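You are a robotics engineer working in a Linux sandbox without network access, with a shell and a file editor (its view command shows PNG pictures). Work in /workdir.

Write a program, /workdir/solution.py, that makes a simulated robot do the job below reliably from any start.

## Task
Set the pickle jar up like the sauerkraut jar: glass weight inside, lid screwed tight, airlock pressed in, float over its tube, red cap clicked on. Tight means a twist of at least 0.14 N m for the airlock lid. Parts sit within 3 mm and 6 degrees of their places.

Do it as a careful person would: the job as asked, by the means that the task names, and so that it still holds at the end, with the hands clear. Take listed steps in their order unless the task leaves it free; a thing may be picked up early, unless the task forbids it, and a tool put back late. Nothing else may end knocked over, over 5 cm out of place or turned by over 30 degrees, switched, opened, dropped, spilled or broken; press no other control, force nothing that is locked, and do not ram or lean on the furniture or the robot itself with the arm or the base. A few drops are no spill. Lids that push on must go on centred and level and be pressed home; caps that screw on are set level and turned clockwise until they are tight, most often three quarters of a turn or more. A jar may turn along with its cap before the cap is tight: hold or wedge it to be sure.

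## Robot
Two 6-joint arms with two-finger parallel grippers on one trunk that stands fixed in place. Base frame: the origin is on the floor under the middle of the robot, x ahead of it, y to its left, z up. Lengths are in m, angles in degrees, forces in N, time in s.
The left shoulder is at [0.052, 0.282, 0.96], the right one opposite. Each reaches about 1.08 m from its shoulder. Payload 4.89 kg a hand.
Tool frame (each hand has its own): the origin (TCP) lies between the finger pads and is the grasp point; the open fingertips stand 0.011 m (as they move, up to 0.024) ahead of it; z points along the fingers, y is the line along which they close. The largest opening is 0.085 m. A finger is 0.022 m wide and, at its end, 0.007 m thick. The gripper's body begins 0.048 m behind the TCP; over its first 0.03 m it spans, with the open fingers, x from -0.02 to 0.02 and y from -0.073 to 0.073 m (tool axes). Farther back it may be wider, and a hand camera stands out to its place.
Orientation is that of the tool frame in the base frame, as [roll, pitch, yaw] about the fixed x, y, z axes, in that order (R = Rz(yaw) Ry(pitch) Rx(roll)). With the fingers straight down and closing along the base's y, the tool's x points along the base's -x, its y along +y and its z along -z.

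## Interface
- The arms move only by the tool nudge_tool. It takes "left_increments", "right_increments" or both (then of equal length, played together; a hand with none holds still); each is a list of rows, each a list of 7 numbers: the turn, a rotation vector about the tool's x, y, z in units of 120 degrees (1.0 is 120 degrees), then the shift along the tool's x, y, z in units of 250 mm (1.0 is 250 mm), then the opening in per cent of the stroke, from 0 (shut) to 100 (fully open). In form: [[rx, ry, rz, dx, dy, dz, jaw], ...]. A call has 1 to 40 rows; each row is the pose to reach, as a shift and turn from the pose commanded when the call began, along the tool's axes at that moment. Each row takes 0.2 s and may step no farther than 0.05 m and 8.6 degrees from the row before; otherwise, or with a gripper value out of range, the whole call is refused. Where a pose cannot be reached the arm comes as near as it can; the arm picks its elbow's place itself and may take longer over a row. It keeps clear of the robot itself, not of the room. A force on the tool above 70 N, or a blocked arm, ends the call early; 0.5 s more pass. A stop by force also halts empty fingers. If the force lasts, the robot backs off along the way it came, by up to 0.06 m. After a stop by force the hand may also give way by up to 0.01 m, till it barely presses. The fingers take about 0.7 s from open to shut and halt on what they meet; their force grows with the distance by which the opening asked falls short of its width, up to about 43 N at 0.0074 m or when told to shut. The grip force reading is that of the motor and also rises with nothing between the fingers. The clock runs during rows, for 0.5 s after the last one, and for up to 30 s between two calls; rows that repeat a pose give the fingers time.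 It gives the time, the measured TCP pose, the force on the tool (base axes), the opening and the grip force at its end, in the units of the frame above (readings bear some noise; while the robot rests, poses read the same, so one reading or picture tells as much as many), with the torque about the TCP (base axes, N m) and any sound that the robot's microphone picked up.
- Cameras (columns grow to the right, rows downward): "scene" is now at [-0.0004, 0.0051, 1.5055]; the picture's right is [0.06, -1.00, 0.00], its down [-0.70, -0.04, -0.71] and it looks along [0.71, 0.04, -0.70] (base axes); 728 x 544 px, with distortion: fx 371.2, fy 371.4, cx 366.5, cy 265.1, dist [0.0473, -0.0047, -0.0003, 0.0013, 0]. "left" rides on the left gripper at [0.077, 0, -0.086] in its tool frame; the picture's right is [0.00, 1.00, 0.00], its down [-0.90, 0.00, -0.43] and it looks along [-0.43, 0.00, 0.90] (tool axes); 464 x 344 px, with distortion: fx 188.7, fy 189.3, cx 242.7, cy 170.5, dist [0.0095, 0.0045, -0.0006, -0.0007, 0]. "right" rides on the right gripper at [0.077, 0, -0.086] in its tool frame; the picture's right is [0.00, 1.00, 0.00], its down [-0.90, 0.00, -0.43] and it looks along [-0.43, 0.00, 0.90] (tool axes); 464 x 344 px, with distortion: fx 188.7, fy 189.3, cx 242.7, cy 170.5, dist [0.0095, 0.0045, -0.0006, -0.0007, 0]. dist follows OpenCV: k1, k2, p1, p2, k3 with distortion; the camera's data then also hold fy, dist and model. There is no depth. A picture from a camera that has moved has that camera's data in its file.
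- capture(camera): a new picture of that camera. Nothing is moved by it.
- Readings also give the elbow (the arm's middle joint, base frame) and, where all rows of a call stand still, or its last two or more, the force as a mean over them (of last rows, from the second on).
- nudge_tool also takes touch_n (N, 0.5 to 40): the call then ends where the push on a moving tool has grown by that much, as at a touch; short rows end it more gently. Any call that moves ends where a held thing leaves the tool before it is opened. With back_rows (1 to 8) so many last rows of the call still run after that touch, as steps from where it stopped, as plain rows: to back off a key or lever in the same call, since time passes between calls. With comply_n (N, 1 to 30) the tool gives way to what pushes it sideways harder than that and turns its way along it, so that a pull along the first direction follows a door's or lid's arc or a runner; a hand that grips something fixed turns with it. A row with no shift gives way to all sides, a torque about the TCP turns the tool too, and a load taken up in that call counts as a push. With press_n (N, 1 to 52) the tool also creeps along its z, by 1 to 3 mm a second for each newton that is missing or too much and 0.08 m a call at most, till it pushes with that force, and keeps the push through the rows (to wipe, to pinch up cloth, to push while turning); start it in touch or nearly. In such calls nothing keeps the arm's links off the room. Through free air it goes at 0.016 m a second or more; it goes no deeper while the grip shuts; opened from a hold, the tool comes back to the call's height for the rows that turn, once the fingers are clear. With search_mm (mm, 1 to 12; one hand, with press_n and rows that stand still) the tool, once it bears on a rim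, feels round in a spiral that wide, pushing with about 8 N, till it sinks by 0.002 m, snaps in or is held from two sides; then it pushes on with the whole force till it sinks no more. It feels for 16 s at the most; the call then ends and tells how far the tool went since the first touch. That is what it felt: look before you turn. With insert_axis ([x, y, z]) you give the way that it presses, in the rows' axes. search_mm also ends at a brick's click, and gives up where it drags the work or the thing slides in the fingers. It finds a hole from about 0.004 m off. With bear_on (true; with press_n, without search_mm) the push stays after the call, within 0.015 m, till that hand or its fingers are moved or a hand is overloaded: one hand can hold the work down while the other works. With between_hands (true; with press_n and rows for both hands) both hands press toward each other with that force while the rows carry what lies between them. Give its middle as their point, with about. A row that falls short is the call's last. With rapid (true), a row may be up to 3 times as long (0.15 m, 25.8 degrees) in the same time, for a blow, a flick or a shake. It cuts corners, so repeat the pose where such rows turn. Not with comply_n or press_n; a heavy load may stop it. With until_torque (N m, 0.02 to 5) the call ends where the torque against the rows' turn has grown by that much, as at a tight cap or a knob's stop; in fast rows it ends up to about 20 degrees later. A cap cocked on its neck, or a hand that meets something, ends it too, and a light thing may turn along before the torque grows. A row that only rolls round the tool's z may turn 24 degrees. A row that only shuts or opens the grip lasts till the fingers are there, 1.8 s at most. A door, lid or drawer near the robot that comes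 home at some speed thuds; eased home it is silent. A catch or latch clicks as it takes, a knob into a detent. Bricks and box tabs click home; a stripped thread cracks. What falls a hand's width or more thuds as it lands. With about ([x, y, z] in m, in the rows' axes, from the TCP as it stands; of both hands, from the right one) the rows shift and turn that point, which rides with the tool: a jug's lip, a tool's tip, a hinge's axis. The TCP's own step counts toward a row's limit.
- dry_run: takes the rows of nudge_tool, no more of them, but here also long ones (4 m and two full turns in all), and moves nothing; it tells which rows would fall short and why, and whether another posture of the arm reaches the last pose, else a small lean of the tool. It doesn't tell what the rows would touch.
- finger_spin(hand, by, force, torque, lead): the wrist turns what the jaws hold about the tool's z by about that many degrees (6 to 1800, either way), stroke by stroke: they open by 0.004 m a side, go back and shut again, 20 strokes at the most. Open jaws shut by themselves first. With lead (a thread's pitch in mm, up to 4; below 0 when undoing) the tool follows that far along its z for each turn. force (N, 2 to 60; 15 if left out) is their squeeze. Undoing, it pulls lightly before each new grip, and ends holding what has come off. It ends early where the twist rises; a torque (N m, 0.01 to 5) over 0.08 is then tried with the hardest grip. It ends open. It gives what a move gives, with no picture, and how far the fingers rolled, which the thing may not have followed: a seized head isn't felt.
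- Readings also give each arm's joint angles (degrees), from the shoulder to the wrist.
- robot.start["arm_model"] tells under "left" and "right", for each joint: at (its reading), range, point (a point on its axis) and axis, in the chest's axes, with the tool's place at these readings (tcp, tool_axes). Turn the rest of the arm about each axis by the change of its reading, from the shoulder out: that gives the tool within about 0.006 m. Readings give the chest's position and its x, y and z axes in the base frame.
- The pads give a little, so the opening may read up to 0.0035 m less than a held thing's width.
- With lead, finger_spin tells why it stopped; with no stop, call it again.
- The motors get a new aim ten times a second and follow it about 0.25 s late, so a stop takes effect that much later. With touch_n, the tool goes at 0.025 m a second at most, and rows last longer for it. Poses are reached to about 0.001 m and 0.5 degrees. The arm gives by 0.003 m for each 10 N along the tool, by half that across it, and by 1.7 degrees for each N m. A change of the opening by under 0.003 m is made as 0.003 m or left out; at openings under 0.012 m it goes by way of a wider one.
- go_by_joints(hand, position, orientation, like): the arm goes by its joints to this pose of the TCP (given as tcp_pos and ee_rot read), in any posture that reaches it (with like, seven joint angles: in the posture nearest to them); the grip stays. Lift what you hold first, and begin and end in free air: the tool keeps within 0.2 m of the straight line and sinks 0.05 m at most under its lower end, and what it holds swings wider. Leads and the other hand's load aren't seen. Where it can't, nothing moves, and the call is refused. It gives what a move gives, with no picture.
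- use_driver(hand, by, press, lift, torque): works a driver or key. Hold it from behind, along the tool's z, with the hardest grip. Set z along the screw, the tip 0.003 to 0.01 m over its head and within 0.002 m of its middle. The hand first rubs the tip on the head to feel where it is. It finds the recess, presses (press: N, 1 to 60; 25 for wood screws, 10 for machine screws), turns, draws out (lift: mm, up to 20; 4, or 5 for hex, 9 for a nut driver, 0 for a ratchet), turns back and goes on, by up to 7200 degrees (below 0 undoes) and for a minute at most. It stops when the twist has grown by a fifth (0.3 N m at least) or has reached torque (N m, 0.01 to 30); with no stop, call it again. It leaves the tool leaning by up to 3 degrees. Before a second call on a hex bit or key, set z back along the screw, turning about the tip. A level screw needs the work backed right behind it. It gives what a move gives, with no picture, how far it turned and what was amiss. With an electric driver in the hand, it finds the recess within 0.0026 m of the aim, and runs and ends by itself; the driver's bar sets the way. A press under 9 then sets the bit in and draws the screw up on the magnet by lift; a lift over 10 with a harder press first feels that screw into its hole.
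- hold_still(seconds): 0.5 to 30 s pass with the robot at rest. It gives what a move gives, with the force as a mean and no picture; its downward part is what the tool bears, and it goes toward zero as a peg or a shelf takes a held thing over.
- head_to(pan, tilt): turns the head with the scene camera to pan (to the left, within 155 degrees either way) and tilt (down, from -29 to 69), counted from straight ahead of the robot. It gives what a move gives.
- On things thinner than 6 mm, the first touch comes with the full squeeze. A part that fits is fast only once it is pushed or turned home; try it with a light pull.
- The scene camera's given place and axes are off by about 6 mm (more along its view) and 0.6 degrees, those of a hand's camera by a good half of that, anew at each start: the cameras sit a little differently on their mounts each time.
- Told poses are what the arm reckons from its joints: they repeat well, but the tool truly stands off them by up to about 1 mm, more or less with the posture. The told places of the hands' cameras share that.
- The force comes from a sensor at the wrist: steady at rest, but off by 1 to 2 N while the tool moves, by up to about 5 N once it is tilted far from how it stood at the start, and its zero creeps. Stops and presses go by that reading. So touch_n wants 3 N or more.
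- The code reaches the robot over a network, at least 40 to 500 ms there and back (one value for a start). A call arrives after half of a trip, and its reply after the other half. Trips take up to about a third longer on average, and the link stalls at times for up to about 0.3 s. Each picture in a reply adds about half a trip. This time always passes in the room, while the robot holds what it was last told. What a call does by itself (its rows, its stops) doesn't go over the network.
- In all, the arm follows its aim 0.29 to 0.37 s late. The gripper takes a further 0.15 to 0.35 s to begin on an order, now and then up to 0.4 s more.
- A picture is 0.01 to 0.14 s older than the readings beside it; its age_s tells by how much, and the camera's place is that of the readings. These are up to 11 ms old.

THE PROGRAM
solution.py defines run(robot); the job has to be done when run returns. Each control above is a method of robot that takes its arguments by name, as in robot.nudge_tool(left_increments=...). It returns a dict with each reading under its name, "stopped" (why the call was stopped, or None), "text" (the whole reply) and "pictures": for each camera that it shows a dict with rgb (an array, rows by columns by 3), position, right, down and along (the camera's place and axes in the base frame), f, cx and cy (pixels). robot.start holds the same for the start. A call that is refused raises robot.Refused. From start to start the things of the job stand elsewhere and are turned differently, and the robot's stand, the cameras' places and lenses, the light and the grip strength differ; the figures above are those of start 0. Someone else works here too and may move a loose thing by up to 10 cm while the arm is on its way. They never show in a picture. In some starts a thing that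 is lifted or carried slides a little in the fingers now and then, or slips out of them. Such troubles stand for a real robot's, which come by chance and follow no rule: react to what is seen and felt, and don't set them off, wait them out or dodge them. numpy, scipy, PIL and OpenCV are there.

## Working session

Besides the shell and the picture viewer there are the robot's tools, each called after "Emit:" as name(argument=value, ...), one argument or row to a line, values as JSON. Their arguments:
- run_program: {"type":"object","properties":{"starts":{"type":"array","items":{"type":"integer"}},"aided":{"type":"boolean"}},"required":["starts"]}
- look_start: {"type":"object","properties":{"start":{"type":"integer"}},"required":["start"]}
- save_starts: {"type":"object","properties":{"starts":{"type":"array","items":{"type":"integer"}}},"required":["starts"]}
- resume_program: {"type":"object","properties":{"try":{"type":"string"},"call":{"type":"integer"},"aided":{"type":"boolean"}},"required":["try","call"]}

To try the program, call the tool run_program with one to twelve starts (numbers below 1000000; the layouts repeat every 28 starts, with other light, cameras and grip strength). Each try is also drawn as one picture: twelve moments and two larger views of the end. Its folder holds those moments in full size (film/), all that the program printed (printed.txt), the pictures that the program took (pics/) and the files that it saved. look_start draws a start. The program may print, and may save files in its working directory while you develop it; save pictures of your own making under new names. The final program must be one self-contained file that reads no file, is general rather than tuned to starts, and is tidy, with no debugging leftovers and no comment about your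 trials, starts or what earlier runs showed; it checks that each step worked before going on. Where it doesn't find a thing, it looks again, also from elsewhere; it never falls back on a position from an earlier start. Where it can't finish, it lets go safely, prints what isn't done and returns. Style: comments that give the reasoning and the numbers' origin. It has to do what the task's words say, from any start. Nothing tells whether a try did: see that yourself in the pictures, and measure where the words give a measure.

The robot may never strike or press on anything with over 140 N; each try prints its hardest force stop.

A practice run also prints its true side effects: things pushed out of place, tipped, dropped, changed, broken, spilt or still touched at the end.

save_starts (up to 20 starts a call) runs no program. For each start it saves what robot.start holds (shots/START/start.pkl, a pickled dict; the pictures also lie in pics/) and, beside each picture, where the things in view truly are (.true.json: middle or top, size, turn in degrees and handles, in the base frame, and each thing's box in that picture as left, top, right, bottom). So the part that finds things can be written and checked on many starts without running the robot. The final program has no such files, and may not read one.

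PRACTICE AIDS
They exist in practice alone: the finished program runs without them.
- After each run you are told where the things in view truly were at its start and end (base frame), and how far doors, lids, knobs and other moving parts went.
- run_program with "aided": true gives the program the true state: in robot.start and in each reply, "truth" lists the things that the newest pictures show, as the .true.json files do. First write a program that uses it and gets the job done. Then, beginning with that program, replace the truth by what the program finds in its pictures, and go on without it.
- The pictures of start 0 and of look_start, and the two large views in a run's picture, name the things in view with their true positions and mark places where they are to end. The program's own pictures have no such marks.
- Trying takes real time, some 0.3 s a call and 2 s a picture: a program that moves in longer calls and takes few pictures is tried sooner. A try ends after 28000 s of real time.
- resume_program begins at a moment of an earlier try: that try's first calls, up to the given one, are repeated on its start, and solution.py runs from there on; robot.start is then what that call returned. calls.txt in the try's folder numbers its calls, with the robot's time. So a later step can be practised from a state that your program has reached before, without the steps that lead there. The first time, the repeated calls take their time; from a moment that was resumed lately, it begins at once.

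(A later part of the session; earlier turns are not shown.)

```bash
cd /workdir; cat src/30_plan.py src/40_hand.py
```

```text
# ---------------------------------------------------------------- planning

# For each part: its width where it is held, and the lowest level on it that a finger may reach
# while it stands upright. That is over the weight's disc, over the table for lid and cap, and
# high on the float so that most of it can go into the airlock before it is let go.
HOLDS = {"weight": (0.018, 0.013), "lid": (0.074, 0.003), "airlock": (0.035, 0.045),
         "float": (0.023, 0.034), "cap": (0.041, 0.0015)}
# Height over the table of the rim that each part has to pass on its way to its seat.
RIMS = {"weight": 0.126, "lid": 0.126, "airlock": 0.146, "float": 0.215, "cap": 0.214}
# Height at which each comes to rest in its seat, before it is screwed or pressed home.
RESTS = {"weight": 0.094, "lid": 0.117, "airlock": 0.130, "cap": 0.206}
FLOAT_DROP = 0.184  # the float is let go here: over the tube's end, the fingers 3 mm over the rim
HOVER = 0.020  # a part waits this far over its rim for a last look
LOOK_HEIGHT = 0.055  # the open hand waits this far over its grip for a last look
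RELEASE = 0.008  # how much wider than a part the fingers open to let it go
HEADINGS = np.arange(-180.0, 180.0, 10.0)
TILTS = (0, 12, -12, 24, -24, 36, -36, -48)  # at +48 the camera would touch the table
DEAR = 2.6  # a transfer that costs more is cramped; an easy one costs about 1


class Grip:
    """One way to take a part: hand, tool pose, the part's width there and the opening on the way."""

    def __init__(self, side, p, R, width, opening, thing, cost):
        self.side, self.p, self.R, self.width, self.opening = side, p, R, width, opening
        self.thing, self.held, self.cost = thing, thing.seen_from(p, R), cost
        self.stopover = None  # the tool pose that lays the part down, if it can't go straight to the jar

    def onto(self, thing):
        """The tool pose of the same grip on the part at another place on the table."""
        turn = spin((thing.heading - self.thing.heading) * UP) if thing.lying else np.eye(3)
        return thing.middle + turn @ (self.p - self.thing.middle), turn @ self.R


def tilt_for(held):
    """The tool's tilt at which the part that it holds stands upright."""
    return math.degrees(math.atan2(-held.axis[0], -held.axis[2]))


def corner_drop(tilt):
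    """How far a pad's lowest corner lies under the middle of its square end."""
    return PAD * (abs(math.cos(math.radians(tilt))) + abs(math.sin(math.radians(tilt))))


def pose_costs(side, p, R, gap, things, rises, own=()):
    """What it costs to go straight down onto each tool pose; infinite where it can't be done.

    The pads need 1.5 mm beside other things and the rest of hand and arm 3 mm, as places are known
    to about 1 mm. More room than that is much cheaper, the more so the rougher the model is, and
    so are a bent elbow and a bent wrist. The things in own are those that the pads work on.
    """
    raised = p[:, None] + np.array(rises)[:, None] * UP
    q = joints_for(side, raised, R[:, None])
    costs = np.full(len(p), np.inf)
    ok = in_range(q).all(-1)
    if not ok.any():
        return costs
    raised, q, R = raised[ok], q[ok], R[ok, None]
    pads = room_for(placed(pad_spheres(gap), raised, R), things, floor=-np.inf).min(-1) - 0.0015
    hand = placed(hand_spheres(gap), raised, R)
    body = np.minimum(room_for(hand, things) - 0.003, room_for(hand, own, floor=-np.inf) + 0.005).min(-1)
    links = room_for(arm_spheres(side, q), [*things, *own]).min(-1) - 0.003
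    cost = (3 * np.exp(-pads / 0.003) + 2.5 * np.exp(-body / 0.006) + 3.2 * np.exp(-links / 0.012)
            + np.exp(-(q[..., 2].min(-1) - JOINT_LOW[2]) / 10) + (abs(q[:, 0, 4] - 90) / 70) ** 2
            + 0.3 * (q[:, 0, 5] / 170) ** 2)
    costs[ok] = np.where(np.min([pads, body, links], axis=0) > 0, cost, np.inf)
    return costs


def level_grips(lowest, width, tilt, headings):
    """Tool poses whose fingers close level about the vertical through a point, and reach down to it.

    The vertical runs through the middle of the pads' square ends, which gives a long line of
    contact at any tilt.
    """
    R = attitude(headings, tilt)
    return lowest + corner_drop(tilt) * UP - (fingertip(width) - PAD) * R[..., 2], R


def upright_grips(thing, tilt, headings=HEADINGS):
    """Tool poses that take a standing part as low as the fingers may."""
    width, lowest = HOLDS[thing.kind]
    return level_grips(thing.origin + lowest * UP, width, tilt, headings)


def lying_grips(thing, tilt, level, width):
    """Tool poses that take a part on its side at a level of its axis, rolled a little if need be."""
    R = frame(thing.axis, UP) @ attitude(np.array([0, 7, -7, 14, -14, 21, -21, 28, -28]) + (180 if tilt > 0 else 0), tilt)
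    p = thing.origin + level * thing.axis - (fingertip(width) - PAD) * R[..., 2]
    outward = -unit(R[..., 2] - dot(R[..., 2], thing.axis)[:, None] * thing.axis)
    low = placed(pad_spheres(width + 0.006), p, R)[..., 2].min(-1)
    shift = np.maximum(TABLE + 0.0025 - low, 0) / outward[:, 2]
    keep = shift < 0.007  # farther out, the pads would miss the part's widest line
    return (p + shift[:, None] * outward)[keep], R[keep]


def grip_families(thing, to_seat):
    """Width and tool poses of each way to hold a part, be it to seat it or only to move it."""
    width, lowest = HOLDS[thing.kind]
    # A part is only moved from where it is hard to get at, which takes a finer search.
    tilts, headings = (TILTS, HEADINGS) if to_seat else (range(-60, 43, 6), np.arange(-180.0, 180.0, 4.0))

    def over_waist(tilt):
        return np.append(thing.waist[:2], max(thing.waist[2] - corner_drop(tilt), TABLE + 0.002))

    if thing.inverted:  # at such tilts that the hand can turn it onto its side
        return [(width, *level_grips(over_waist(tilt), width, tilt, headings))
                for tilt in (-60, -54, -48, 30, 36, 42) if not to_seat]
    if not thing.lying:
        return [(width, *upright_grips(thing, tilt, headings)) for tilt in tilts]
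    leans = [sign * tilt for tilt in range(42, 139, 8) for sign in (1, -1)]
    if to_seat and thing.kind == "airlock":
        holds = [(sign * tilt, level, width) for tilt in (40, 50, 60, 75, 90) for sign in (1, -1)
                 for level in (0.040, 0.050, 0.060, 0.070, 0.078)]
    elif to_seat:  # the camera is then on the side of the top: it sees which end that is, and later the jar
        holds = [(tilt, lowest + corner_drop(tilt), width) for tilt in (-40, -50, -60, -75, -90)]
    elif thing.kind == "airlock":  # hard by the drying block, only an end or the stem can be got at
        holds = [(tilt, level, width) for tilt in leans for level in (0.022, 0.035, 0.050, 0.065, 0.080)]
        holds += [(tilt, 0.013 - corner_drop(tilt), STEM) for tilt in leans]
    else:
        holds = [(tilt, share * thing.length, width) for tilt in leans for share in (0.15, 0.5, 0.85)]
    families = [(across, *lying_grips(thing, tilt, level, across)) for tilt, level, across in holds]
    if thing.kind == "float" and not to_seat:  # it is short enough to be taken by its ends
        across = thing.heading + np.array([90, -90])
        families += [(thing.length, *level_grips(over_waist(tilt), thing.length, tilt, across)) for tilt in tilts]
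    return families


def grips(thing, side, things, to_seat):
    """The cheapest grip of each family for one hand."""
    for width, p, R in grip_families(thing, to_seat):
        options = []
        # Narrower jaws fit between things but leave less room for error about the part.
        for play, dearer in ((0.016, 0.0), (0.010, 0.3), (0.006, 1.0)):
            opening = min(width + play, FULLY_OPEN)
            costs = pose_costs(side, p, R, opening, things, (0, 0.015, 0.035, LOOK_HEIGHT), [thing])
            costs += dearer + 4 * abs(R[:, 2, 1]) + 0.6 * (R[:, 2, 2] + 1)
            if np.isfinite(costs).any():
                best = np.argmin(costs)
                options.append(Grip(side, p[best], R[best], width, opening, thing, costs[best]))
        if options:
            grip = min(options, key=lambda option: option.cost)
            if thing.kind == "airlock":  # held near its middle, it pivots least in the fingers
                grip.cost += min(1.0, ((grip.held.origin @ grip.held.axis + 0.045) / 0.03) ** 2)
            yield grip


def seat_pose(held, origin, heading):
    """Tool poses at which the held part stands upright with its lower end at origin."""
    R = attitude(heading, tilt_for(held))
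    return origin - R @ held.origin, R


def split_stack(jar, things):
    """The things that are not on the jar's axis, and those that are."""
    stack = [thing for thing in things if norm((thing.origin - jar.origin)[:2]) < 0.01]
    return [thing for thing in things if thing not in stack], stack


def seat_costs(held, side, jar, things):
    """What it costs to bring the held part down onto the jar, for each of HEADINGS."""
    kind, tilt = held.kind, tilt_for(held)
    if abs(tilt) > 95:
        return np.full(len(HEADINGS), np.inf)
    lowest = FLOAT_DROP if kind == "float" else SEATS[kind]
    travel = RIMS[kind] + HOVER - lowest
    p, R = seat_pose(held, jar.origin + lowest * UP, HEADINGS)
    others, stack = split_stack(jar, things)
    costs = pose_costs(side, p, R, HOLDS[kind][0] + RELEASE, others, (0, travel / 2, travel + 0.01), stack)
    return costs + (tilt / 70) ** 2


def best_transfer(thing, jar, around):
    """The cheapest grip from which the same hand can seat the part, or None.

    around holds, for each side, the other things that are in that hand's way.
    """
    options = [grip for side in MIRROR for grip in grips(thing, side, around[side], True)]
    for grip in options:
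        grip.cost += seat_costs(grip.held, grip.side, jar, around[grip.side]).min()
    return min((grip for grip in options if np.isfinite(grip.cost)), key=lambda grip: grip.cost, default=None)


def best_move(grip, spots, jar, around):
    """The tool pose at which to lay a part down so that it can be taken well; the spots are free, the best first.

    A part that is upside down is laid on its side, by a quarter turn about the line between the pads.
    """
    part, best, least = grip.thing, None, np.inf
    if part.inverted:
        part = part.on_table(spin(-90 * np.sign(grip.R[2, 0]) * grip.R[:, 1]))
    for spot in spots:
        for turn in (0, 45, -45, 90, -90, 135, -135, 180) if part.lying else (0,):
            there = part.moved(spot, turn)
            R = there.axes @ grip.held.axes.T
            p = there.origin - R @ grip.held.origin
            cost = pose_costs(grip.side, p[None], R[None], grip.opening, around[grip.side], (0, LOOK_HEIGHT))[0]
            onward = best_transfer(there, jar, around) if cost < least else None
            if onward and cost + onward.cost < least:
                best, least = (p, R), cost + onward.cost
        if least < 2.6:  # about as good as a part that lies well from the start
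            break
    return best


def best_grip(thing, jar, spots, around):
    """The grip that takes a part to the jar or, where that is much more cramped, to one of the spots first."""
    direct = best_transfer(thing, jar, around)
    if direct and direct.cost < DEAR:
        return direct
    options = [grip for side in MIRROR for grip in grips(thing, side, around[side], False)]
    for grip in sorted(options, key=lambda option: option.cost)[:4]:
        if direct and direct.cost < grip.cost + 1.2:
            break
        grip.stopover = best_move(grip, spots, jar, around)
        if grip.stopover:
            return grip
    if not direct:
        raise Trouble(f"there is no way to get at the {thing.kind}")
    return direct


def best_stroke(lid, around):
    """Hand, tilt and first and last heading of the longest easy clockwise turn of the lid on the jar."""
    best, most = None, -np.inf
    for side in MIRROR:
        others, stack = split_stack(lid, around[side])
        for tilt in (0, 12, -12, 24, -24):
            p, R = upright_grips(lid, tilt, HEADINGS[::-1])
            easy = pose_costs(side, p, R, FULLY_OPEN, others, (-0.006, 0.02, 0.04), stack) < 2.5
            roll = joints_for(side, p, R)[:, 5]
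            for first in np.flatnonzero(easy):
                run = (first + np.arange(len(easy))) % len(easy)
                jumps = np.abs(np.diff(roll[run], prepend=roll[first])) > 45  # the wrist's stop
                sweep = 10 * (np.argmax(np.append(~easy[run] | jumps, True)) - 1)
                if sweep >= 30 and min(sweep, 240) - 4 * abs(tilt) > most:
                    heading = HEADINGS[::-1][first]
                    best, most = (side, tilt, heading, heading - sweep), min(sweep, 240) - 4 * abs(tilt)
    if best is None:
        raise Trouble("neither hand has room to turn the lid")
    return best


def leg(side, start, end, step):
    """Tool poses from start to end: a straight line, turning as the joints would, eased at both ends."""
    (p0, R0), (p1, R1) = start, end
    q0, q1 = joints_for(side, p0, R0), joints_for(side, p1, R1)
    axes = arm_pose(side, q0 + np.linspace(0, 1, 9)[:, None] * (q1 - q0))[1]
    turn = np.degrees((Rotation.from_matrix(axes[1:]) * Rotation.from_matrix(axes[:-1]).inv()).magnitude())
    # Easing makes the middle 1.5 times as fast as the mean; a row may turn 8.6 degrees.
    count = max(2, math.ceil(1.5 * max(norm(p1 - p0) / step, 8 * turn.max() / 7.5)))
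    t = np.arange(1, count + 1)[:, None] / count
    t = t * t * (3 - 2 * t)
    return p0 + t * (p1 - p0), arm_pose(side, q0 + t * (q1 - q0))[1]


def route(side, start, goal, gap, things, held=None):
    """The corners of the cheapest clear way from start to goal, through raised and drawn-in poses."""
    tool = np.concatenate([pad_spheres(gap), hand_spheres(gap)] + ([held.spheres()] if held else []))
    # Someone may move the jar while the hand is on its way, so the hand had better pass over it.
    zones = [Thing("moved jar", max((part.origin + part.length * UP for part in split_stack(jar, things)[1]), key=lambda top: top[2]))
             for jar in things if jar.kind == "jar"]

    def room(p, R, obstacles):
        q = joints_for(side, p, R)
        clear = np.minimum(room_for(placed(tool, p, R), obstacles), room_for(arm_spheres(side, q), obstacles))
        return q, np.where(np.isnan(clear), -1.0, clear)

    nodes = [start, goal]
    for p, R in (start, goal):
        inward = unit((ARM_BASE * MIRROR[side] - p) * [1, 1, 0])
        nodes += [(p + rise * UP + pull * inward, R) for rise in (0, 0.04, 0.09, 0.15, 0.22, 0.30)
                  for pull in (0, 0.07, 0.16, 0.28) if rise or pull]
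    q, clear = room(np.array([p for p, _ in nodes]), np.array([R for _, R in nodes]), things)
    usable = [0, 1] + [i for i in range(2, len(nodes)) if in_range(q[i]) and clear[i] > 0.01]
    if np.isnan(q[:2]).any():
        raise Trouble("the hand can't reach there")
    slack = np.array([3, 3, 8, 3, 8, 3])
    low, high = np.minimum(JOINT_LOW - slack, q[0] - 1), np.maximum(JOINT_HIGH + slack, q[0] + 1)

    def toll(a, b):
        """What a leg costs beyond its length: it needs 8 mm of room, except near a cramped end, and should have 25."""
        if a == 0 and clear[0] < 0.001 and (nodes[b][1] is not start[1] or norm((nodes[b][0] - start[0])[:2]) > 0):
            return np.inf  # out of a seat, the only way is straight up
        p, R = leg(side, nodes[a], nodes[b], 0.012)
        along, free = room(p, R, things)
        need = np.minimum(0.008, np.min([clear[i] - 0.002 + 0.05 * norm(p - nodes[i][0]) for i in (0, 1)], axis=0))
        steps = abs(np.diff(along, axis=0, prepend=q[[a]])).max(-1)
        if not (np.all((along > low) & (along < high)) and steps.max() < 25 and np.all(free >= need)):
            return np.inf
        sideways = norm(np.diff(p, axis=0, prepend=[nodes[a][0]])[:, :2]) + 0.001 * steps
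        return sideways @ (12 * ramp(free, 0.025, 0.008) + 3 * (room(p, R, zones)[1] < 0.005))

    # Dijkstra's search, which works out a leg's toll only when it is about to use it. Each corner
    # costs a little, and a part is carried low and by a short way, in case it should slip.
    queue, before = [(0.0, 0, 0, True)], {}
    while queue and queue[0][0] < np.inf:
        cost, node, parent, paid = heapq.heappop(queue)
        if node in before:
            continue
        if not paid:
            heapq.heappush(queue, (cost + toll(parent, node), node, parent, True))
            continue
        before[node] = parent
        if node == 1:
            way = [1]
            while before[way[0]]:
                way.insert(0, before[way[0]])
            return [nodes[i] for i in way]
        for other in usable:
            if other not in before:
                length = norm(nodes[other][0] - nodes[node][0]) + 0.0003 * abs(q[other] - q[node]).max()
                heapq.heappush(queue, (cost + length + 0.02, other, node, False))
    raise Trouble("there is no clear way for the hand")


# ---------------------------------------------------------------- the hands

class Hand:
    """One arm: its latest readings, the part it holds (in the tool frame) and its basic moves."""

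    def __init__(self, robot, side):
        self.robot, self.side = robot, side
        self.held, self.width, self.source = None, 0.0, None  # source: the tool pose where it was taken
        self.snapped = False
        self.read(robot.start)
        self.opening = min(self.gap, FULLY_OPEN)
        self.unloaded = self.force, self.torque
        self.told_mount, self.mount = (camera_of(robot.start["pictures"][side]).seen_from(self.p, self.R) for _ in range(2))
        self.calibration = mount_guess(self)

    def read(self, reply):
        self.p = np.array(reply[self.side + "_tcp_pos"])
        self.R = Rotation.from_euler("xyz", reply[self.side + "_ee_rot"], degrees=True).as_matrix()
        self.force = np.array(reply[self.side + "_wrist_force"])
        self.torque = np.array(reply[self.side + "_wrist_torque"])
        self.gap = reply[self.side + "_finger_gap"]

    @property
    def part(self):
        """The held part in the base frame."""
        return self.held.carried(self.p, self.R)

    @property
    def holds(self):
        return self.held is not None and self.gap > self.width - 0.005

    @property
    def push(self):
        """The force with which the tool bears down, since tare."""
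        return self.force[2] - self.unloaded[0][2]

    def twist(self, centre):
        """The torque against a clockwise turn about the vertical through centre, since tare."""
        force, torque = self.force - self.unloaded[0], self.torque - self.unloaded[1]
        return (torque + np.cross(self.p - centre, force))[2]

    def tare(self):
        """Takes the wrist's zero, which changes with the tool's tilt and with time."""
        self.wait()
        self.unloaded = self.force, self.torque

    def follow(self, places, axes, **options):
        """Plays tool poses as rows. Tells whether a stop asked for in options ended them."""
        places, axes = np.array(places), np.array(axes)
        while len(places):
            turns = Rotation.from_matrix(self.R.T @ axes[:40]).as_rotvec(degrees=True)
            # A rotation vector wraps round at 180 degrees, so such a turn takes two calls.
            count = np.argmax(np.append(norm(turns) > 170, True))
            rows = np.column_stack([turns[:count] / 120, (places[:count] - self.p) @ self.R / 0.25,
                                    np.full(count, 100 * self.opening / FULLY_OPEN)])
            reply = self.robot.nudge_tool(**{self.side + "_increments": rows.tolist()}, **options)
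            self.read(reply)
            self.snapped |= bool(re.search(r"heard:.*(snap|click)", reply["text"]))
            stop = reply["stopped"] or ""
            if "left the tool" in stop:  # said, too, of a part that the fingertips only pressed on
                self.read(self.robot.hold_still(seconds=1))
                stop, count = "", np.argmin(norm(places[:count] - self.p))
            if self.held and not self.holds:
                raise Trouble(f"the {self.held.kind} left the fingers")
            if "asked" in stop:
                return True
            if stop or "out of reach" in reply["text"]:
                raise Trouble(stop or f"the {self.side} arm fell short")
            places, axes = places[count:], axes[count:]
        return False

    def line(self, p, R=None, step=0.015, **options):
        """Goes straight to a pose close by, in rows of at most step."""
        turn = np.zeros(3) if R is None else Rotation.from_matrix(R @ self.R.T).as_rotvec(degrees=True)
        count = max(1, math.ceil(max(norm(p - self.p) / step, norm(turn) / 5)))
        t = np.arange(1, count + 1)[:, None] / count
        return self.follow(self.p + t * (p - self.p), spin(t * turn) @ self.R, **options)

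    def settle(self, p, R):
        """Goes to a pose close by and takes out most of what the arm misses it by."""
        for _ in range(3):
            self.line(p, R)
            if norm(p - self.p) < 0.0004 and abs(R - self.R).max() < 0.005:
                break

    def wait(self, rows=3):
        """Stands still, which also gives the force as a mean."""
        self.follow([self.p] * rows, [self.R] * rows)

    def look(self):
        self.wait()
        return View(self, self.robot.capture(camera=self.side)["pictures"][self.side])

    def jaws(self, opening):
        self.opening = opening
        self.wait()

    def travel(self, p, R, things):
        """Goes a long way round things, more slowly with a part in the fingers."""
        if not self.held and abs(self.gap - self.opening) > 0.003:
            self.wait()  # for the fingers
        if norm(p - self.p) < 0.008 and abs(R - self.R).max() < 0.1:
            return self.settle(p, R)
        for corner in route(self.side, (self.p, self.R), (p, R), self.gap, things, self.held):
            self.follow(*leg(self.side, (self.p, self.R), corner, 0.025 if self.held else 0.045))

    def lower(self, p, R):
        """Goes down to a pose until it touches something; 4 N is clear of the reading's error."""
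        return self.line(p, R, step=0.003, touch_n=4)

    def press(self, most):
        """Bears down harder and harder until a snap is heard, the force is reached or the tool sinks on.

        The arm's give turns each 4 mm asked for into about 7 N, and a part that slides in the
        fingers can't run away under such steps.
        """
        self.snapped, start = False, self.p[2]
        for _ in range(14):
            if self.snapped or self.push > most or start - self.p[2] > 0.005:
                break
            self.follow([self.p - 0.004 * UP] * 3, [self.R] * 3)
        reached = self.push
        self.relieve()
        return reached

    def relieve(self):
        """Takes the push off, so that the tool won't jump when the fingers open."""
        for _ in range(8):
            if self.push < 2.5:
                break
            self.follow([self.p + 0.00045 * self.push * UP] * 3, [self.R] * 3)

    def let_go(self, rise=LOOK_HEIGHT):
        """Opens a little wider than the part and goes straight up."""
        self.held = None
        self.jaws(min(self.width + RELEASE, FULLY_OPEN))
        self.line(self.p + rise * UP)
```

```bash
cd /workdir; cat src/50_views.py src/55_fit.py
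```

```text
# ---------------------------------------------------------------- pictures

def camera_of(picture):
    """A picture's camera as it is told; its axes are the picture's right, down and along."""
    return Thing("camera", picture["position"], np.transpose([picture[k] for k in ("right", "down", "along")]))


def finger_hulls(gap):
    """Corners of convex bodies that cover the gripper as its camera sees it, in the tool frame."""
    half, tip = gap / 2, fingertip(gap)
    pad = [(PAD, half, tip), (PAD, half + 0.007, tip), (PAD, half, tip - 0.038), (0.008, half + 0.0135, tip - 0.008),
           (0.008, half + 0.018, tip - 0.038)]
    inner = [(0.014, half, tip - 0.042), (0.014, half + 0.014, tip - 0.034), (0.020, 0.006, -0.075),
             (0.020, 0.045, -0.075)]
    outer = [(0.014, half + 0.008, tip - 0.040), (0.014, half + 0.030, tip - 0.042), (0.014, 0.072, -0.075),
             (0.014, 0.030, -0.075)]
    body = [(0.020, 0.0, -0.053), (0.020, 0.020, -0.053), (0.036, 0.0, -0.075), (0.028, 0.040, -0.075)]
    return [np.array([(i * x, side * y, z) for x, y, z in hull for i in (-1, 1)])
            for hull in (pad, inner, outer, body) for side in (-1, 1)]


class View:
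    """A new picture of a hand's camera, with the tool's pose and opening at that time."""

    def __init__(self, hand, picture):
        self.hand, self.gap, self.lens = hand, hand.gap, picture
        told = camera_of(picture)
        self.R = told.axes @ hand.told_mount.axes.T
        self.p = told.origin - self.R @ hand.told_mount.origin
        self.rgb = cv2.GaussianBlur(picture["rgb"].astype(np.float32), (0, 0), 0.6)

    @property
    def camera(self):
        return self.hand.mount.carried(self.p, self.R)

    def pixels(self, points):
        """Column and row of points; those behind the camera or far to its side land off the picture."""
        camera, lens = self.camera, self.lens
        x, y, z = np.moveaxis((points - camera.origin) @ camera.axes, -1, 0)
        z = np.maximum(z, np.hypot(x, y) / 3 + 1e-9)
        x, y = x / z, y / z
        k1, k2, p1, p2, k3 = lens["dist"]
        r2 = np.minimum(x * x + y * y, 2.6)  # the picture's corners; the polynomial is no good beyond
        gain = 1 + r2 * (k1 + r2 * (k2 + r2 * k3))
        return np.stack([lens["cx"] + lens["f"] * (x * gain + 2 * p1 * x * y + p2 * (r2 + 2 * x * x)),
                         lens["cy"] + lens["fy"] * (y * gain + 2 * p2 * x * y + p1 * (r2 + 2 * y * y))], -1)

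    def past(self, hulls=(), fingers=True):
        """1 for the pixels that are over 2 px clear of the picture's edge, the gripper and convex bodies."""
        free = np.zeros(self.rgb.shape[:2], np.float32)
        free[2:-2, 2:-2] = 1
        for hull in [*hulls, *(self.p + hull @ self.R.T for hull in finger_hulls(self.gap) if fingers)]:
            corners = cv2.convexHull(np.round(self.pixels(hull)).astype(np.int32))
            cv2.fillConvexPoly(free, corners, 0)
            cv2.polylines(free, [corners], True, 0, 3)
        return free


def sample(image, pixels):
    """An image's values at a table of pixel places; 0 off the picture."""
    return cv2.remap(image, pixels.astype(np.float32), None, cv2.INTER_LINEAR)


# ---------------------------------------------------------------- fitting outlines

# The cylinders (radius, from, to) whose edges show in pictures, measured like SHAPES. Of the jar
# that is its brine, as the glass hardly shows.
OUTLINES = {
    "jar": [(0.038, 0.007, 0.0945), (0.0335, 0.1255, 0.1265)],
    "weight": [(0.0262, 0.001, 0.0102), (0.0083, 0.0115, 0.0275)],
    "lid": [(0.0368, 0.0008, 0.018), (0.0127, 0.018, 0.032), (0.0088, 0.0325, 0.0333)],
    "airlock": [(0.0173, 0.0183, 0.0858), (0.015, 0.022, 0.0858), (0.003, 0.0, 0.018), (0.004, 0.022, 0.061)],
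    "float": [(0.01125, 0.0005, 0.047)],
    "cap": [(0.0202, 0.0003, 0.0122)],
    "sauerkraut": [(0.040, 0.004, 0.098), (0.037, 0.112, 0.130), (0.0205, 0.205, 0.217)],
}
WOOD = unit(np.array([199.0, 153.0, 105.0]))  # the table's mean colour in pictures
# Shadows and grain change mostly the wood's brightness, so such a change counts only a quarter.
CONTRAST = np.eye(3) - 0.75 * np.outer(WOOD, WOOD)


class Prism:
    """An upright piece of a thing, from the corners (x, y) of its base, counterclockwise."""

    def __init__(self, thing, base, low, high):
        self.thing, self.round = thing, len(base) > 4
        self.low, self.high = (thing.origin + np.insert(base, 2, z, axis=1) @ thing.axes.T for z in (low, high))
        self.corners = np.concatenate([self.low, self.high])

    def edges(self, eye):
        """The ends of the edges that can be seen from a point."""
        low, high, axis = self.low, self.high, self.thing.axis
        next_low, next_high = np.roll(low, -1, 0), np.roll(high, -1, 0)
        wall = dot(np.cross(next_low - low, axis), eye - low) > 0
        foot, top = wall | (dot(eye - low[0], axis) < 0), wall | (dot(eye - high[0], axis) > 0)
        side = wall != np.roll(wall, 1)
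        return (np.concatenate([low[foot], high[top], low[side]]),
                np.concatenate([next_low[foot], next_high[top], high[side]]))


def prisms(thing):
    square = np.array([(1, 1), (-1, 1), (-1, -1), (1, -1)])
    if thing.kind == "block":
        return [Prism(thing, square * BLOCK[:2] / 2, 0.0, BLOCK[2])]
    if thing.kind == "stand":
        return [Prism(thing, square * [STAND_DEPTH, STAND_WIDTH], 0.0, 0.002)]
    t = np.radians(np.arange(0, 360, 7.5))
    return [Prism(thing, radius * np.stack([np.cos(t), np.sin(t)], -1), low, high)
            for radius, low, high in OUTLINES[thing.kind]]


def finger_edges(gap):
    """The ends of the pads' edges that stand against the background, in the tool frame."""
    half, tip = gap / 2 + 0.00015, fingertip(gap) - 0.00015  # the sizes that calibrated pictures show
    line = np.array([(0.0087, half + 0.0076, tip - 0.006), (0.0087, half + 0.0076, tip), (0.0087, half, tip),
                     (-PAD, half, tip), (-PAD, half, tip - 0.030)])
    lines = np.array([line, line * [1, -1, 1]])
    return lines[:, :-1].reshape(-1, 3), lines[:, 1:].reshape(-1, 3)


class Outline:
    """Points on a model's edges, each with the picture's edges that lie across it."""

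    STEP = 0.5  # px between samples across an edge

    def __init__(self, view, starts, ends, free, reach):
        self.view = view
        lengths = norm(view.pixels(ends) - view.pixels(starts))
        counts = np.clip(np.round(lengths / 2.5), 1, 60).astype(int)
        shares = np.concatenate([(np.arange(count) + 0.5) / count for count in counts])[:, None]
        starts, ends = np.repeat(starts, counts, 0), np.repeat(ends, counts, 0)
        self.points = starts + shares * (ends - starts)
        pixels = view.pixels(self.points)
        along = unit(view.pixels(self.points + 1e-5 * unit(ends - starts)) - pixels)
        across = along[:, ::-1] * [1, -1]
        # How many px a point moves across its edge for each m that it moves in space.
        self.gradients = np.stack([dot(view.pixels(self.points + 1e-5 * e) - pixels, across) for e in np.eye(3)], -1) / 1e-5
        # Neighbours within 2.5 px share their errors, so they share their weight.
        self.weights = np.repeat(np.minimum(lengths / counts / 2.5, 1), counts) * (sample(free, pixels[None])[0] > 0.99)

        steps = np.arange(-reach - 1, reach + 1.1, self.STEP)
        line = pixels[:, None] + steps[:, None] * across[:, None]
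        profile = sum(sample(view.rgb, line + k * along[:, None]) for k in (-1.5, 0, 1.5)) / 3
        slope = norm((profile[:, 2:] - profile[:, :-2]) @ CONTRAST) / (profile.mean((1, 2))[:, None] + 40)
        before, here, after = slope[:, :-2], slope[:, 1:-1], slope[:, 2:]
        peak = (here > before) & (here >= after) & (sample(free, line[:, 2:-2]) > 0.99)
        self.offsets = steps[2:-2] + peak * self.STEP * (after - before) / np.maximum(2 * (2 * here - before - after), 1e-9)
        self.clearness = peak * here**2 / (here**2 + 0.035**2)  # grain and noise reach about 0.02

    def matches(self, shifts, blur):
        """How well each of the picture's edges matches its point, moved across by shifts."""
        return self.clearness * np.exp(-0.5 * ((self.offsets - shifts[:, None]) / blur) ** 2)

    def scores(self, shifts, blur):
        """How much of the outline lies on edges, for each column of shifts."""
        reach = (self.offsets.shape[1] - 1) / 2 * self.STEP
        steps = np.arange(-reach, reach + 0.1, self.STEP)
        table = np.stack([self.matches(np.full(len(shifts), s), blur).max(1) for s in steps], -1)
        index = np.round((shifts + reach) / self.STEP).astype(int)
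        within = (index >= 0) & (index < len(steps))
        return self.weights @ (np.take_along_axis(table, index * within, 1) * within)


class Guess:
    """Things that move as one. freedom has a row (shift, turn) for each move that they may be off by."""

    def __init__(self, things, freedom, in_tool=False):
        self.things, self.freedom, self.in_tool = things, np.reshape(freedom, (-1, 6)), in_tool
        self.pivot, self.amounts = things[0].middle, np.zeros(len(self.freedom))
        self.seen = self.support = 0.0

    def move(self, amounts):
        shift, turn = np.split(amounts @ self.freedom, 2)
        for thing in self.things:
            thing.origin = self.pivot + shift + spin(turn) @ (thing.origin - self.pivot)
            thing.axes = spin(turn) @ thing.axes
        self.pivot, self.amounts = self.pivot + shift, self.amounts + amounts

    def slopes(self, outline):
        """How many px each point of an outline moves across its edge for each unit of freedom."""
        points, gradients, view = outline.points, outline.gradients, outline.view
        if self.in_tool:
            points, gradients = (points - view.p) @ view.R, gradients @ view.R
        slopes = np.hstack([gradients, np.radians(np.cross(points - self.pivot, gradients))]) @ self.freedom.T
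        return -slopes if self.things[0].kind == "camera" else slopes

    def outlines(self, view, others, reach):
        """The outlines in a view, without what nearer pieces hide. A camera is placed by the fingers."""
        if self.things[0].kind == "camera":
            if self.things[0] is not view.hand.mount:
                return []
            ends = (view.p + points @ view.R.T for points in finger_edges(view.gap))
            return [Outline(view, *ends, view.past(fingers=False), reach)]
        eye, outlines = view.camera.origin, []
        own = [piece for thing in self.things for piece in prisms(thing.carried(view.p, view.R) if self.in_tool else thing)]
        solid = [piece for piece in own + [piece for thing in others for piece in prisms(thing)]
                 if piece.thing.kind not in ("airlock", "jar")]
        for piece in own:
            away = norm(piece.corners.mean(0) - eye)
            nearer = [other.corners for other in solid if norm(other.corners.mean(0) - eye) < away]
            outlines.append(Outline(view, *piece.edges(eye), view.past(nearer), reach))
        return outlines


def fit(views, guesses, things=()):
    """Moves the guesses so that their outlines lie on the edges in the views; things may hide them.

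    Each guess first tries many poses within its freedom, as a part has several rims that could
    be taken for each other. Then all are refined together, each edge counting as far as it
    matches. Last, each is told how much of its outline was seen and what share lay on edges.
    """
    def outlines_of(guess, reach):
        found = []
        for view in views:
            others = [thing.carried(view.p, view.R) if other.in_tool else thing for other in guesses
                      for thing in other.things if other is not guess and thing.kind != "camera"]
            found += guess.outlines(view, [*others, *things], reach)
        return found

    for guess in guesses:
        trials = np.random.default_rng(0).normal(size=(len(guess.freedom), 3000)) * np.linspace(0, 1.6, 3000)
        scores = sum(outline.scores(guess.slopes(outline) @ trials, 1.0) for outline in outlines_of(guess, 14))
        guess.move(trials[:, np.argmax(scores - 0.5 * np.sum(trials**2, 0))])

    for blurs in ((2.0, 1.6, 1.3, 1.0, 1.0), (1.0, 0.8, 0.7, 0.7, 0.7)):
        terms = [(guess, outline, np.hstack([other.slopes(outline) * (other is guess or other.things[0] is outline.view.hand.mount)
                                             for other in guesses]))
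                 for guess in guesses for outline in outlines_of(guess, 5)]
        moved = np.concatenate([guess.amounts for guess in guesses])
        step = np.zeros(len(moved))
        for blur in blurs:
            normal, pull = np.eye(len(moved)), -moved
            for _, outline, slopes in terms:
                shares = outline.matches(slopes @ step, blur)
                shares *= (outline.weights / (shares.sum(1) + 0.25))[:, None]  # a point may have no edge
                normal = normal + slopes.T @ (slopes * shares.sum(1)[:, None])
                pull = pull + slopes.T @ dot(shares, outline.offsets)
            step = np.linalg.solve(normal, pull)
        for guess, amounts in zip(guesses, np.split(step, np.cumsum([len(guess.amounts) for guess in guesses]))):
            guess.move(amounts)

    for guess in guesses:
        own = [(outline, slopes) for owner, outline, slopes in terms if owner is guess]
        guess.seen = sum(outline.weights.sum() for outline, _ in own)
        guess.support = sum(outline.weights @ outline.matches(slopes @ step, 1.0).max(1)
                            for outline, slopes in own) / max(guess.seen, 1)


def freedom(shifts=(), turns=()):
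    """Rows for a Guess from the likely shifts and turns (rotation vectors)."""
    return [[*shift, 0, 0, 0] for shift in shifts] + [[0, 0, 0, *turn] for turn in turns]


def mount_guess(hand):
    """A hand's camera sits about 3 mm and 0.35 degrees off its told place."""
    return Guess([hand.mount], freedom(0.0025 * np.eye(3), 0.3 * np.eye(3)), in_tool=True)


def table_guess(things, error):
    """Things on the table may be off sideways by about error; what is not round may be turned, too."""
    turns = [700 * error * UP] if things[0].lying or things[0].kind == "block" else []
    if things[0].kind == "stand":
        turns = [250 * error * UP]
    return Guess(things, freedom(error * np.eye(3)[:2], turns))


def grip_guess(held, error):
    """A held part may have slid along the pads by about error and have pivoted between them."""
    return Guess([held], freedom([(error, 0, 0), (0, 0.0003, 0), (0, 0, error)], [(0, 1200 * error, 0)]), in_tool=True)
```

```bash
cd /workdir; cat src/60_find.py src/65_table.py
```

```text
# ---------------------------------------------------------------- finding things by colour

def colours_of(rgb):
    """How far each pixel has each colour, from 0 to 1.

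    Colour is taken as log red/green and log green/blue, which shadows hardly change, and as
    light, the log of green. The table serves as the white balance: it is the warmest large
    thing in view, and lies at (0.24, 0.35, 0). Measured so, the block lies at (0.30, 0.18, -0.7),
    the weight at (-0.03, 0.21, -0.1), pickles at (-0.02, 0.38, -0.4), the float at (0.53, 0.52),
    the cap at (0.91, 0.10) and airlock and lid at (0.04, 0.04). Gloss moves all towards white.
    """
    warmth = rgb[..., 0] - rgb[..., 2]
    warmth = warmth / max(np.percentile(warmth, 90), 1)
    red, green, blue = np.moveaxis(np.log(rgb + 8), -1, 0)
    table = warmth >= min(0.8, warmth.max())
    a, b = (x - np.clip(np.median(x[table]) - usual, -0.1, 0.1) for x, usual in ((red - green, 0.24), (green - blue, 0.35)))
    light = green - np.median(green[table])
    hue, saturation = np.degrees(np.arctan2(b, a)), np.hypot(a, b) + 1e-6
    wood = ramp(warmth, 0.4, 0.6)  # floor and shelves have less than half the table's warmth
    colours = {
        "wood": wood,
        "other": 1 - wood,
        "red": ramp(hue, 25, 17) * ramp(hue, -20, -10) * ramp(saturation, 0.12, 0.25),
        "orange": ramp(hue, 18, 26) * ramp(hue, 62, 54) * ramp(saturation, 0.52, 0.66),
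        "olive": ramp(hue, 62, 76) * ramp(hue, 125, 110) * ramp(b, 0.18, 0.28),
        "teal": ramp(hue, 66, 86) * ramp(saturation, 0.04, 0.09) * ramp(b, 0.34, 0.26),
        "white": ramp(saturation, 0.20, 0.10) * ramp(light, -0.7, -0.2),
        "grey": ramp(np.log(saturation), math.log(0.4), math.log(0.08)) * ramp(light, -0.7, -0.35),
        "brown": ramp(hue, 44, 35) * ramp(hue, 10, 18) * ramp(saturation, 0.62, 0.52) * ramp(light, 0.1, -0.3),
    }
    return {name: share.astype(np.float32) for name, share in colours.items()}


# The colour that each thing shows at some heights over its lowest point.
COLOURS = {
    "stand": [("other", 0.0), ("white", 0.002)],
    "sauerkraut": [("olive", 0.05), ("white", 0.13), ("red", 0.212)],
    "jar": [("olive", 0.02), ("olive", 0.055), ("olive", 0.09)],
    "closed jar": [("olive", 0.05), ("white", 0.129), ("white", 0.129)],
    "lid": [("white", 0.016)],
    "cap": [("red", 0.010)],
    "weight": [("teal", 0.007)],
    "float": [("orange", 0.006), ("orange", 0.017), ("orange", 0.04)],
    "block": [("brown", 0.026)],
    "airlock": [("grey", 0.0175)],
}
FINDING_ORDER = [kind for kind in COLOURS if kind != "closed jar"]


def poses_on_table(kind):
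    """For each way in which a thing can rest on the table, its headings, with its middle over the origin."""
    if kind != "airlock":
        headings = {"block": range(0, 90, 10), "stand": range(0, 360, 5)}.get(kind, [0])
        yield [Thing(kind, TABLE * UP, spin(heading * UP)) for heading in headings]
    if kind in ("airlock", "float", "cap"):
        lying = Thing(kind, UP).on_table(spin([0, 90, 0]))
        yield [lying.moved((0, 0), heading) for heading in range(0, 360, 10)]


def resting(part):
    """A part as it comes to rest on the table."""
    axis = unit(part.axis * [1, 1, 0]) if part.lying else UP * np.sign(part.axis[2])
    return part.on_table(spin(np.degrees(np.cross(part.axis, axis))))


def end_for_end(part):
    return part.on_table(spin(180 * (UP if part.lying else part.axes[:, 0])))


def section(thing, points):
    """How far level points are outside a thing's level section."""
    x, y, z = np.moveaxis((points - thing.origin) @ thing.axes, -1, 0)
    if thing.kind == "stand" and z.mean() > 0.001:  # of its plate, a strip 40 mm wide lies in the light
        return outside(abs(x + STAND_DEPTH - 0.02) - 0.02, abs(y) - STAND_WIDTH)
    if thing.kind in ("block", "stand"):
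        half = BLOCK[:2] / 2 if thing.kind == "block" else (STAND_DEPTH, STAND_WIDTH)
        return outside(abs(x) - half[0], abs(y) - half[1])
    if thing.lying:
        return thing.distance(points)
    return np.hypot(x, y) - max([radius for radius, low, high in SHAPES[thing.kind] if low <= z.mean() <= high], default=-1)


def hull(thing):
    """Corners of a convex body round a thing."""
    corners = [piece.corners for piece in prisms(thing)]
    if thing.kind == "stand":
        top = np.array([(STAND_TOP[0], y, STAND_TOP[1]) for y in (-STAND_WIDTH, STAND_WIDTH)])
        corners.append(thing.origin + top @ thing.axes.T)
    return np.concatenate(corners)


def within(corners, spots):
    """How far spots are inside a convex polygon whose corners run counterclockwise."""
    inward = unit(np.roll(corners, -1, 0) - corners)[:, ::-1] * [-1, 1]
    return np.min(spots[..., :2] @ inward.T - dot(corners, inward), axis=-1)


def right_way_round(views, part, others):
    """From -1 to 1, how well close views bear out that a float's or cap's open end is at its origin.

    A closed end is flat, so its log brightness keeps within 0.04 (rms) of an even slope, or within
    0.05 (float) or 0.13 (cap) while it stands in the gripper's shadow. A hollow gives twice that.
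    """
    limit = 0.06 if part.lying else {"float": 0.11, "cap": 0.18}[part.kind]
    disc = np.array([(x, y, 1) for x in np.linspace(-1, 1, 15) for y in np.linspace(-1, 1, 15) if x * x + y * y <= 1])
    face = 0.8 * OUTLINES[part.kind][0][0] * disc[:, :2] @ part.axes[:, :2].T
    for view in views:
        for end, sign in ((part.origin, 1), (part.origin + part.length * part.axis, -1)):
            sight, pixels = end - view.camera.origin, view.pixels(end + face)[None]
            if norm(sight) < 0.25 and sign * dot(unit(sight), part.axis) > 0.35:
                free = sample(view.past([hull(other) for other in others]), pixels)[0] > 0.99
                if free.mean() > 0.7:
                    light = np.log(sample(view.rgb[..., 0], pixels)[0, free] + 8)
                    uneven = np.std(light - disc[free] @ np.linalg.lstsq(disc[free], light, rcond=None)[0])
                    return sign * np.clip(math.log(uneven / limit + 1e-3) / 0.5, -1, 1)
    return 0.0


class Map:
    """A square of the table as the views show it from above."""

    def __init__(self, views, centre, half, cell):
        self.views, self.cell = views, cell
        self.colours = [colours_of(view.rgb) for view in views]
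        self.spots = self.grid(half) + [*centre[:2], TABLE]

    def grid(self, half):
        steps = np.arange(-round(half / self.cell), round(half / self.cell) + 1) * self.cell
        return np.stack(np.meshgrid(steps, steps, [0.0], indexing="ij"), -1)[:, :, 0]

    def away(self, point):
        return norm(self.spots[..., :2] - point[:2])

    def layer(self, colour, level, things):
        """At a height over each spot: the sum of the colour over the views, and how many views see there."""
        amount = seen = 0
        for view, colours in zip(self.views, self.colours):
            pixels = view.pixels(self.spots + level * UP)
            free = sample(view.past([hull(thing) for thing in things]), pixels)
            amount, seen = amount + free * sample(colours[colour], pixels), seen + free
        return amount, seen

    def table(self):
        """The corners of what may be table top and of what surely is.

        Those are the hulls of all that two views or more see as wood, and of its largest patch.
        """
        amount, seen = self.layer("wood", 0.0, [])
        wood = cv2.morphologyEx((amount > 0.5 * seen + 0.6).astype(np.uint8), cv2.MORPH_OPEN, np.ones((7, 7)))
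        if not wood.any():
            raise Trouble("the table can't be seen")
        patches = cv2.connectedComponents(wood)[1]
        largest = patches == np.argmax(np.bincount(patches[wood > 0]))
        return [cv2.convexHull(self.spots[mask][:, :2].astype(np.float32))[:, 0] for mask in (wood > 0, largest)]

    def scores(self, pose, layers):
        """For the pose over each spot: how much more of its colour lies within it than round it."""
        around, parts = self.grid(0.26 if pose.kind == "stand" else 0.06), []
        for level, *images in layers:
            away = section(pose, around + (TABLE + level) * UP)
            if away.min() < 0:
                means = []
                for mask in (away < -0.001, (away > 0.003) & (away < 0.012)):
                    amount, seen = (cv2.filter2D(image, -1, mask / mask.sum(), borderType=cv2.BORDER_CONSTANT) for image in images)
                    means.append(amount / (seen + 0.2))  # what is hardly seen counts less
                parts.append(means[0] - means[1])
        return np.mean(parts, 0)

    def candidates(self, kind, things, likely, known):
        """The likeliest poses of a thing by its colour, each with its score; its known pose is one of them."""
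        found = []
        for poses in poses_on_table(kind):
            colours = [(COLOURS[kind][0][0], poses[0].waist[2] - TABLE)] if poses[0].lying else COLOURS[kind]
            layers = [(level, *self.layer(colour, level, things)) for colour, level in colours]
            scores = [self.scores(pose, layers) for pose in poses]
            best, score = np.argmax(scores, 0), np.max(scores, 0) * likely
            if known and known.lying == poses[0].lying:
                found.append((score[self.away(known.middle) < 0.008].max(initial=0), known))
            for _ in range(3):
                at = np.unravel_index(np.argmax(score), score.shape)
                thing = poses[best[at]].moved(self.spots[at])
                turns = (0, 30, 60) if kind == "block" else (0,)  # its shadow blurs the block's heading
                found += [(score[at], thing.moved(thing.middle, turn)) for turn in turns]
                score[self.away(self.spots[at]) < 0.03] = 0
        least = max(0.1, 0.5 * max(score for score, _ in found))
        return [(score, thing) for score, thing in found if score > least]

    def locate(self, kind, last, things, likely):
        """A thing and what sits on it, where colour and outline agree best with the views; [] if nowhere.

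        last lists them as they were last seen, if they were; likely weighs the map's spots. Colour
        score and edge support add up to over 0.9 for opaque things and to about 0.6 at the least
        for those of glass, and stay well under that at wrong places.
        """
        known, best, most = last[0] if last else None, [], 0.0
        shape = "closed jar" if any(part.kind == "lid" for part in last[1:]) else kind
        for score, pose in self.candidates(shape, things, likely, known):
            for option in (pose, end_for_end(pose)) if kind in ("lid", "airlock", "float", "cap") else (pose,):
                group = [Thing(kind, option.origin, option.axes)] + [part.moved(option.origin) for part in last[1:]]
                for error in (0.003,) if pose is known else (0.007, 0.003):
                    guess = table_guess(group, error)
                    fit(self.views, [guess], things)
                merit = score + guess.support
                if merit < (0.5 if kind in ("jar", "airlock", "sauerkraut") else 0.75):
                    continue
                if kind in ("float", "cap"):
                    merit += 0.1 * right_way_round(self.views, group[0], things)
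                if known and norm(group[0].middle - known.middle) < 0.03:  # most often nothing has moved
                    merit += 0.12 + 0.015 * dot(group[0].axis, known.axis) + 0.02 * (pose is known)
                elif group[0].inverted:
                    merit -= 0.03
                if merit > most:
                    best, most = group, merit
                    self.merit = score, guess.support
        return best


def shows(views, part):
    """Whether a part is at its place on the jar: edges and colour give over 0.6 then, else under 0.5."""
    chart, (colour, level) = Map(views, part.origin, 0.04, 0.002), COLOURS[part.kind][-1]
    level += part.origin[2] - TABLE
    amount, seen = chart.layer(colour, level, [])
    inside = section(part, chart.spots + level * UP) < -0.002
    guess = Guess([Thing(part.kind, part.origin)], freedom(0.0015 * np.eye(3)))
    fit(views, [guess])
    return guess.support + 0.4 * amount[inside].sum() / (seen[inside].sum() + 1) > 0.55


# ---------------------------------------------------------------- keeping track of the table

PARK = np.array([0.42, -0.42, 1.12])  # of the right hand: out of the other's way
# Where the right hand looks from in a survey: x, y, yaw, tilt and opening. Between them, these
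# views and their mirror images see behind the jars and the stand; the different openings show
# the fingers at different places, which ties the camera's mount down.
SURVEY = [(0.54, -0.17, 0, 12, 0.085), (0.72, -0.20, 0, 26, 0.03), (0.84, -0.16, 70, 10, 0.06)]
SURVEY_MIDDLE = 0.08  # the y of the mirror between them
SURVEY_HEIGHT = 1.11  # 0.1 m over the tallest thing, the leaflet's stand


class Table:
    """What stands where, and the looks that keep this up to date."""

    def __init__(self, robot):
        self.robot = robot
        self.hands = {side: Hand(robot, side) for side in MIRROR}
        self.things = {}
        self.seated = []  # the parts that are on the jar
        self.doubtful = None  # the part that may have slipped into its seat or out of it
        self.corners = self.sure_corners = None  # of the table top
        self.surveys = 0

    def around(self, *but):
        """For each hand, the things in its way."""
        things = [thing for kind, thing in self.things.items() if kind not in but]
        return {side: things + [Thing("idle hand", PARK * MIRROR[other])]
                for side, other in (("left", "right"), ("right", "left"))}

    def group(self, kind):
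        """A thing as last seen, with all that sits on it."""
        return [self.things[part] for part in [kind, *(self.seated if kind == "jar" else ())] if part in self.things]

    def in_seat(self, kind):
        return Thing(kind, self.things["jar"].origin + SEATS[kind] * UP)

    def seat(self, kind):
        """Notes that a part is on the jar. The weight is then hidden and in nobody's way."""
        self.unseat(kind)
        self.seated.append(kind)
        if kind != "weight":
            self.things[kind] = self.in_seat(kind)

    def unseat(self, kind):
        """Forgets where a part is."""
        self.seated = [part for part in self.seated if part != kind]
        self.things.pop(kind, None)

    def park(self, hand):
        if norm(hand.p - PARK * MIRROR[hand.side]) > 0.01:
            hand.travel(PARK * MIRROR[hand.side], attitude(0, 0), list(self.things.values()))

    def turn_to(self, side):
        """One hand works at a time; the other is parked."""
        self.park(self.hands["left" if side == "right" else "right"])
        return self.hands[side]

    def likely(self, chart, kind):
        """How likely a thing is to be at each spot: on the table, and the parts within reach and near the jar."""
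        weights = ramp(within(self.corners, chart.spots), -0.05, -0.02)
        if kind in SEATS:
            reach = np.min([chart.away(ARM_BASE * mirror) for mirror in MIRROR.values()], axis=0)
            weights = weights * ramp(reach, 1.2, 1.0)
            if "jar" in self.things:
                weights = weights * ramp(chart.away(self.things["jar"].origin), 0.7, 0.35)
        return weights

    def survey(self):
        """Looks over the table with both hands and finds everything; what is missed is sought from other places."""
        views = []
        for _ in range(2):
            shift = np.array([(0.0, 0.0), (-0.06, 0.07), (-0.03, -0.07)][self.surveys % 3])
            self.surveys += 1
            for side, mirror in MIRROR.items():
                hand = self.turn_to(side)
                for x, y, yaw, tilt, hand.opening in SURVEY:
                    p = np.array([x + shift[0], y + shift[1], SURVEY_HEIGHT]) * mirror + [0, SURVEY_MIDDLE, 0]
                    hand.travel(p, attitude(mirror[1] * yaw, tilt), self.around()[side])
                    views.append(hand.look())
            if self.find_all(views):
                return

    def find_all(self, views):
        """Finds the things from the large to the small, as those hide these. Tells whether all were there."""
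        mounts = [hand.calibration for hand in self.hands.values()]
        fit(views, mounts)
        chart = Map(views, (0.8, 0.2), 0.6, 0.004)  # all that the arms reach
        self.corners, self.sure_corners = chart.table()
        groups, complete = [], True
        for kind in FINDING_ORDER:
            if kind in self.seated and kind != self.doubtful:
                continue
            found = []
            if kind in self.seated and not shows(views, self.in_seat(kind)):
                self.unseat(kind)
            if kind not in self.seated:
                found = chart.locate(kind, self.group(kind), sum(groups, []), self.likely(chart, kind))
                self.note("survey", kind, found and chart.merit)
            if found:
                self.things.update({thing.kind: thing for thing in found})
                groups.append(found)
            elif kind == self.doubtful and "jar" in self.things and shows(views, self.in_seat(kind)):
                self.seat(kind)
            else:
                complete = False
                if kind in SEATS:
                    self.things.pop(kind, None)
        # Things seen from several sides tell the rest about how the cameras sit.
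        fit(views, mounts + [table_guess(group, 0.002) for group in groups])
        return complete

    def overlook(self, hand, kind):
        """Looks at a thing from well over it, so that it stands against the table."""
        spot, base = self.things[kind].middle, ARM_BASE * MIRROR[hand.side]
        outward = unit((spot - base) * [1, 1, 0])
        R = attitude(math.degrees(math.atan2(outward[1], outward[0])), 12)
        places = [np.append((spot - back * outward)[:2], SURVEY_HEIGHT - 0.05) for back in (0.06, 0.12, 0.18, 0.24)]
        p = next((p for p in places if in_range(joints_for(hand.side, p, R))), places[-1])
        hand.travel(p, R, self.around()[hand.side])
        return hand.look()

    def look_at(self, hand, kind, also=lambda view: True):
        """Finds a thing anew in a view that passes a further test: from where the hand is, else from over it."""
        for look in (hand.look, lambda: self.overlook(hand, kind)):
            view = look()
            if self.find_again(view, kind) and also(view):
                return
        raise Trouble(f"the {kind} is not seen as it should be")

    def has_moved(self, hand, kind):
        """Looks at a thing, and tells whether it is so far from its last place that plans must be made anew."""
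        last = self.things[kind]
        self.look_at(hand, kind)
        return norm(self.things[kind].origin - last.origin) > 0.006 or angle_between(self.things[kind].axis, last.axis) > 6

    def find_again(self, view, kind):
        """Seeks a thing within 0.14 m of its last place: someone may have moved it by 0.1 m."""
        last, hand = self.group(kind), view.hand
        others = [thing for thing in self.things.values() if thing not in last]
        if hand.held:
            self.check_grip(view)
            others.append(hand.part)
        chart = Map([view], last[0].middle, 0.14, 0.002)
        found = chart.locate(kind, last, others, self.likely(chart, kind))
        self.things.update({thing.kind: thing for thing in found})
        self.note("look", kind, found and chart.merit)
        return bool(found)

    def check_grip(self, view):
        """Corrects the held part's place in the fingers, by much only where the picture shows a slide.

        Lid and cap show wide, sharp rims. The others are slim or clear, and their outlines fit
        nearly as well some mm off, so a slide has to fit much better to be believed.
        """
        held = view.hand.held
        stayed, slid = (grip_guess(Thing(held.kind, held.origin, held.axes), error) for error in (0.0004, 0.003))
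        for guess in (stayed, slid):
            fit([view], [guess])
        if slid.support > stayed.support + (0.04 if held.kind in ("lid", "cap") else 0.15):
            view.hand.held = slid.things[0]
        elif held.kind != "airlock":  # too clear to be placed better than by where it was taken
            view.hand.held = stayed.things[0]
        self.note("grip", held.kind, stayed.support, slid.support, slid.amounts)

    def free_spots(self, thing):
        """Up to four spots to lay a part down: with room round them, close by and well within reach."""
        steps = np.arange(-0.3, 0.31, 0.02)
        spots = self.things["jar"].origin + np.stack(np.meshgrid(steps, steps, [0.017]), -1).reshape(-1, 3)
        spots = spots[within(self.sure_corners, spots) > 0.08]
        clear = np.min([other.distance(spots) for other in self.things.values() if other.kind != thing.kind], axis=0)
        rank = -3 * np.minimum(clear, 0.11) + 0.5 * norm(spots - thing.middle) + 3 * np.maximum(spots[:, 0] - 0.8, 0)
        chosen = []
        for i in np.argsort(rank):
            if clear[i] > 0.06 and all(norm(spots[i] - spot) > 0.08 for spot in chosen):
                chosen.append(spots[i])
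        return chosen[:4]

    def note(self, *a):
        pass
```

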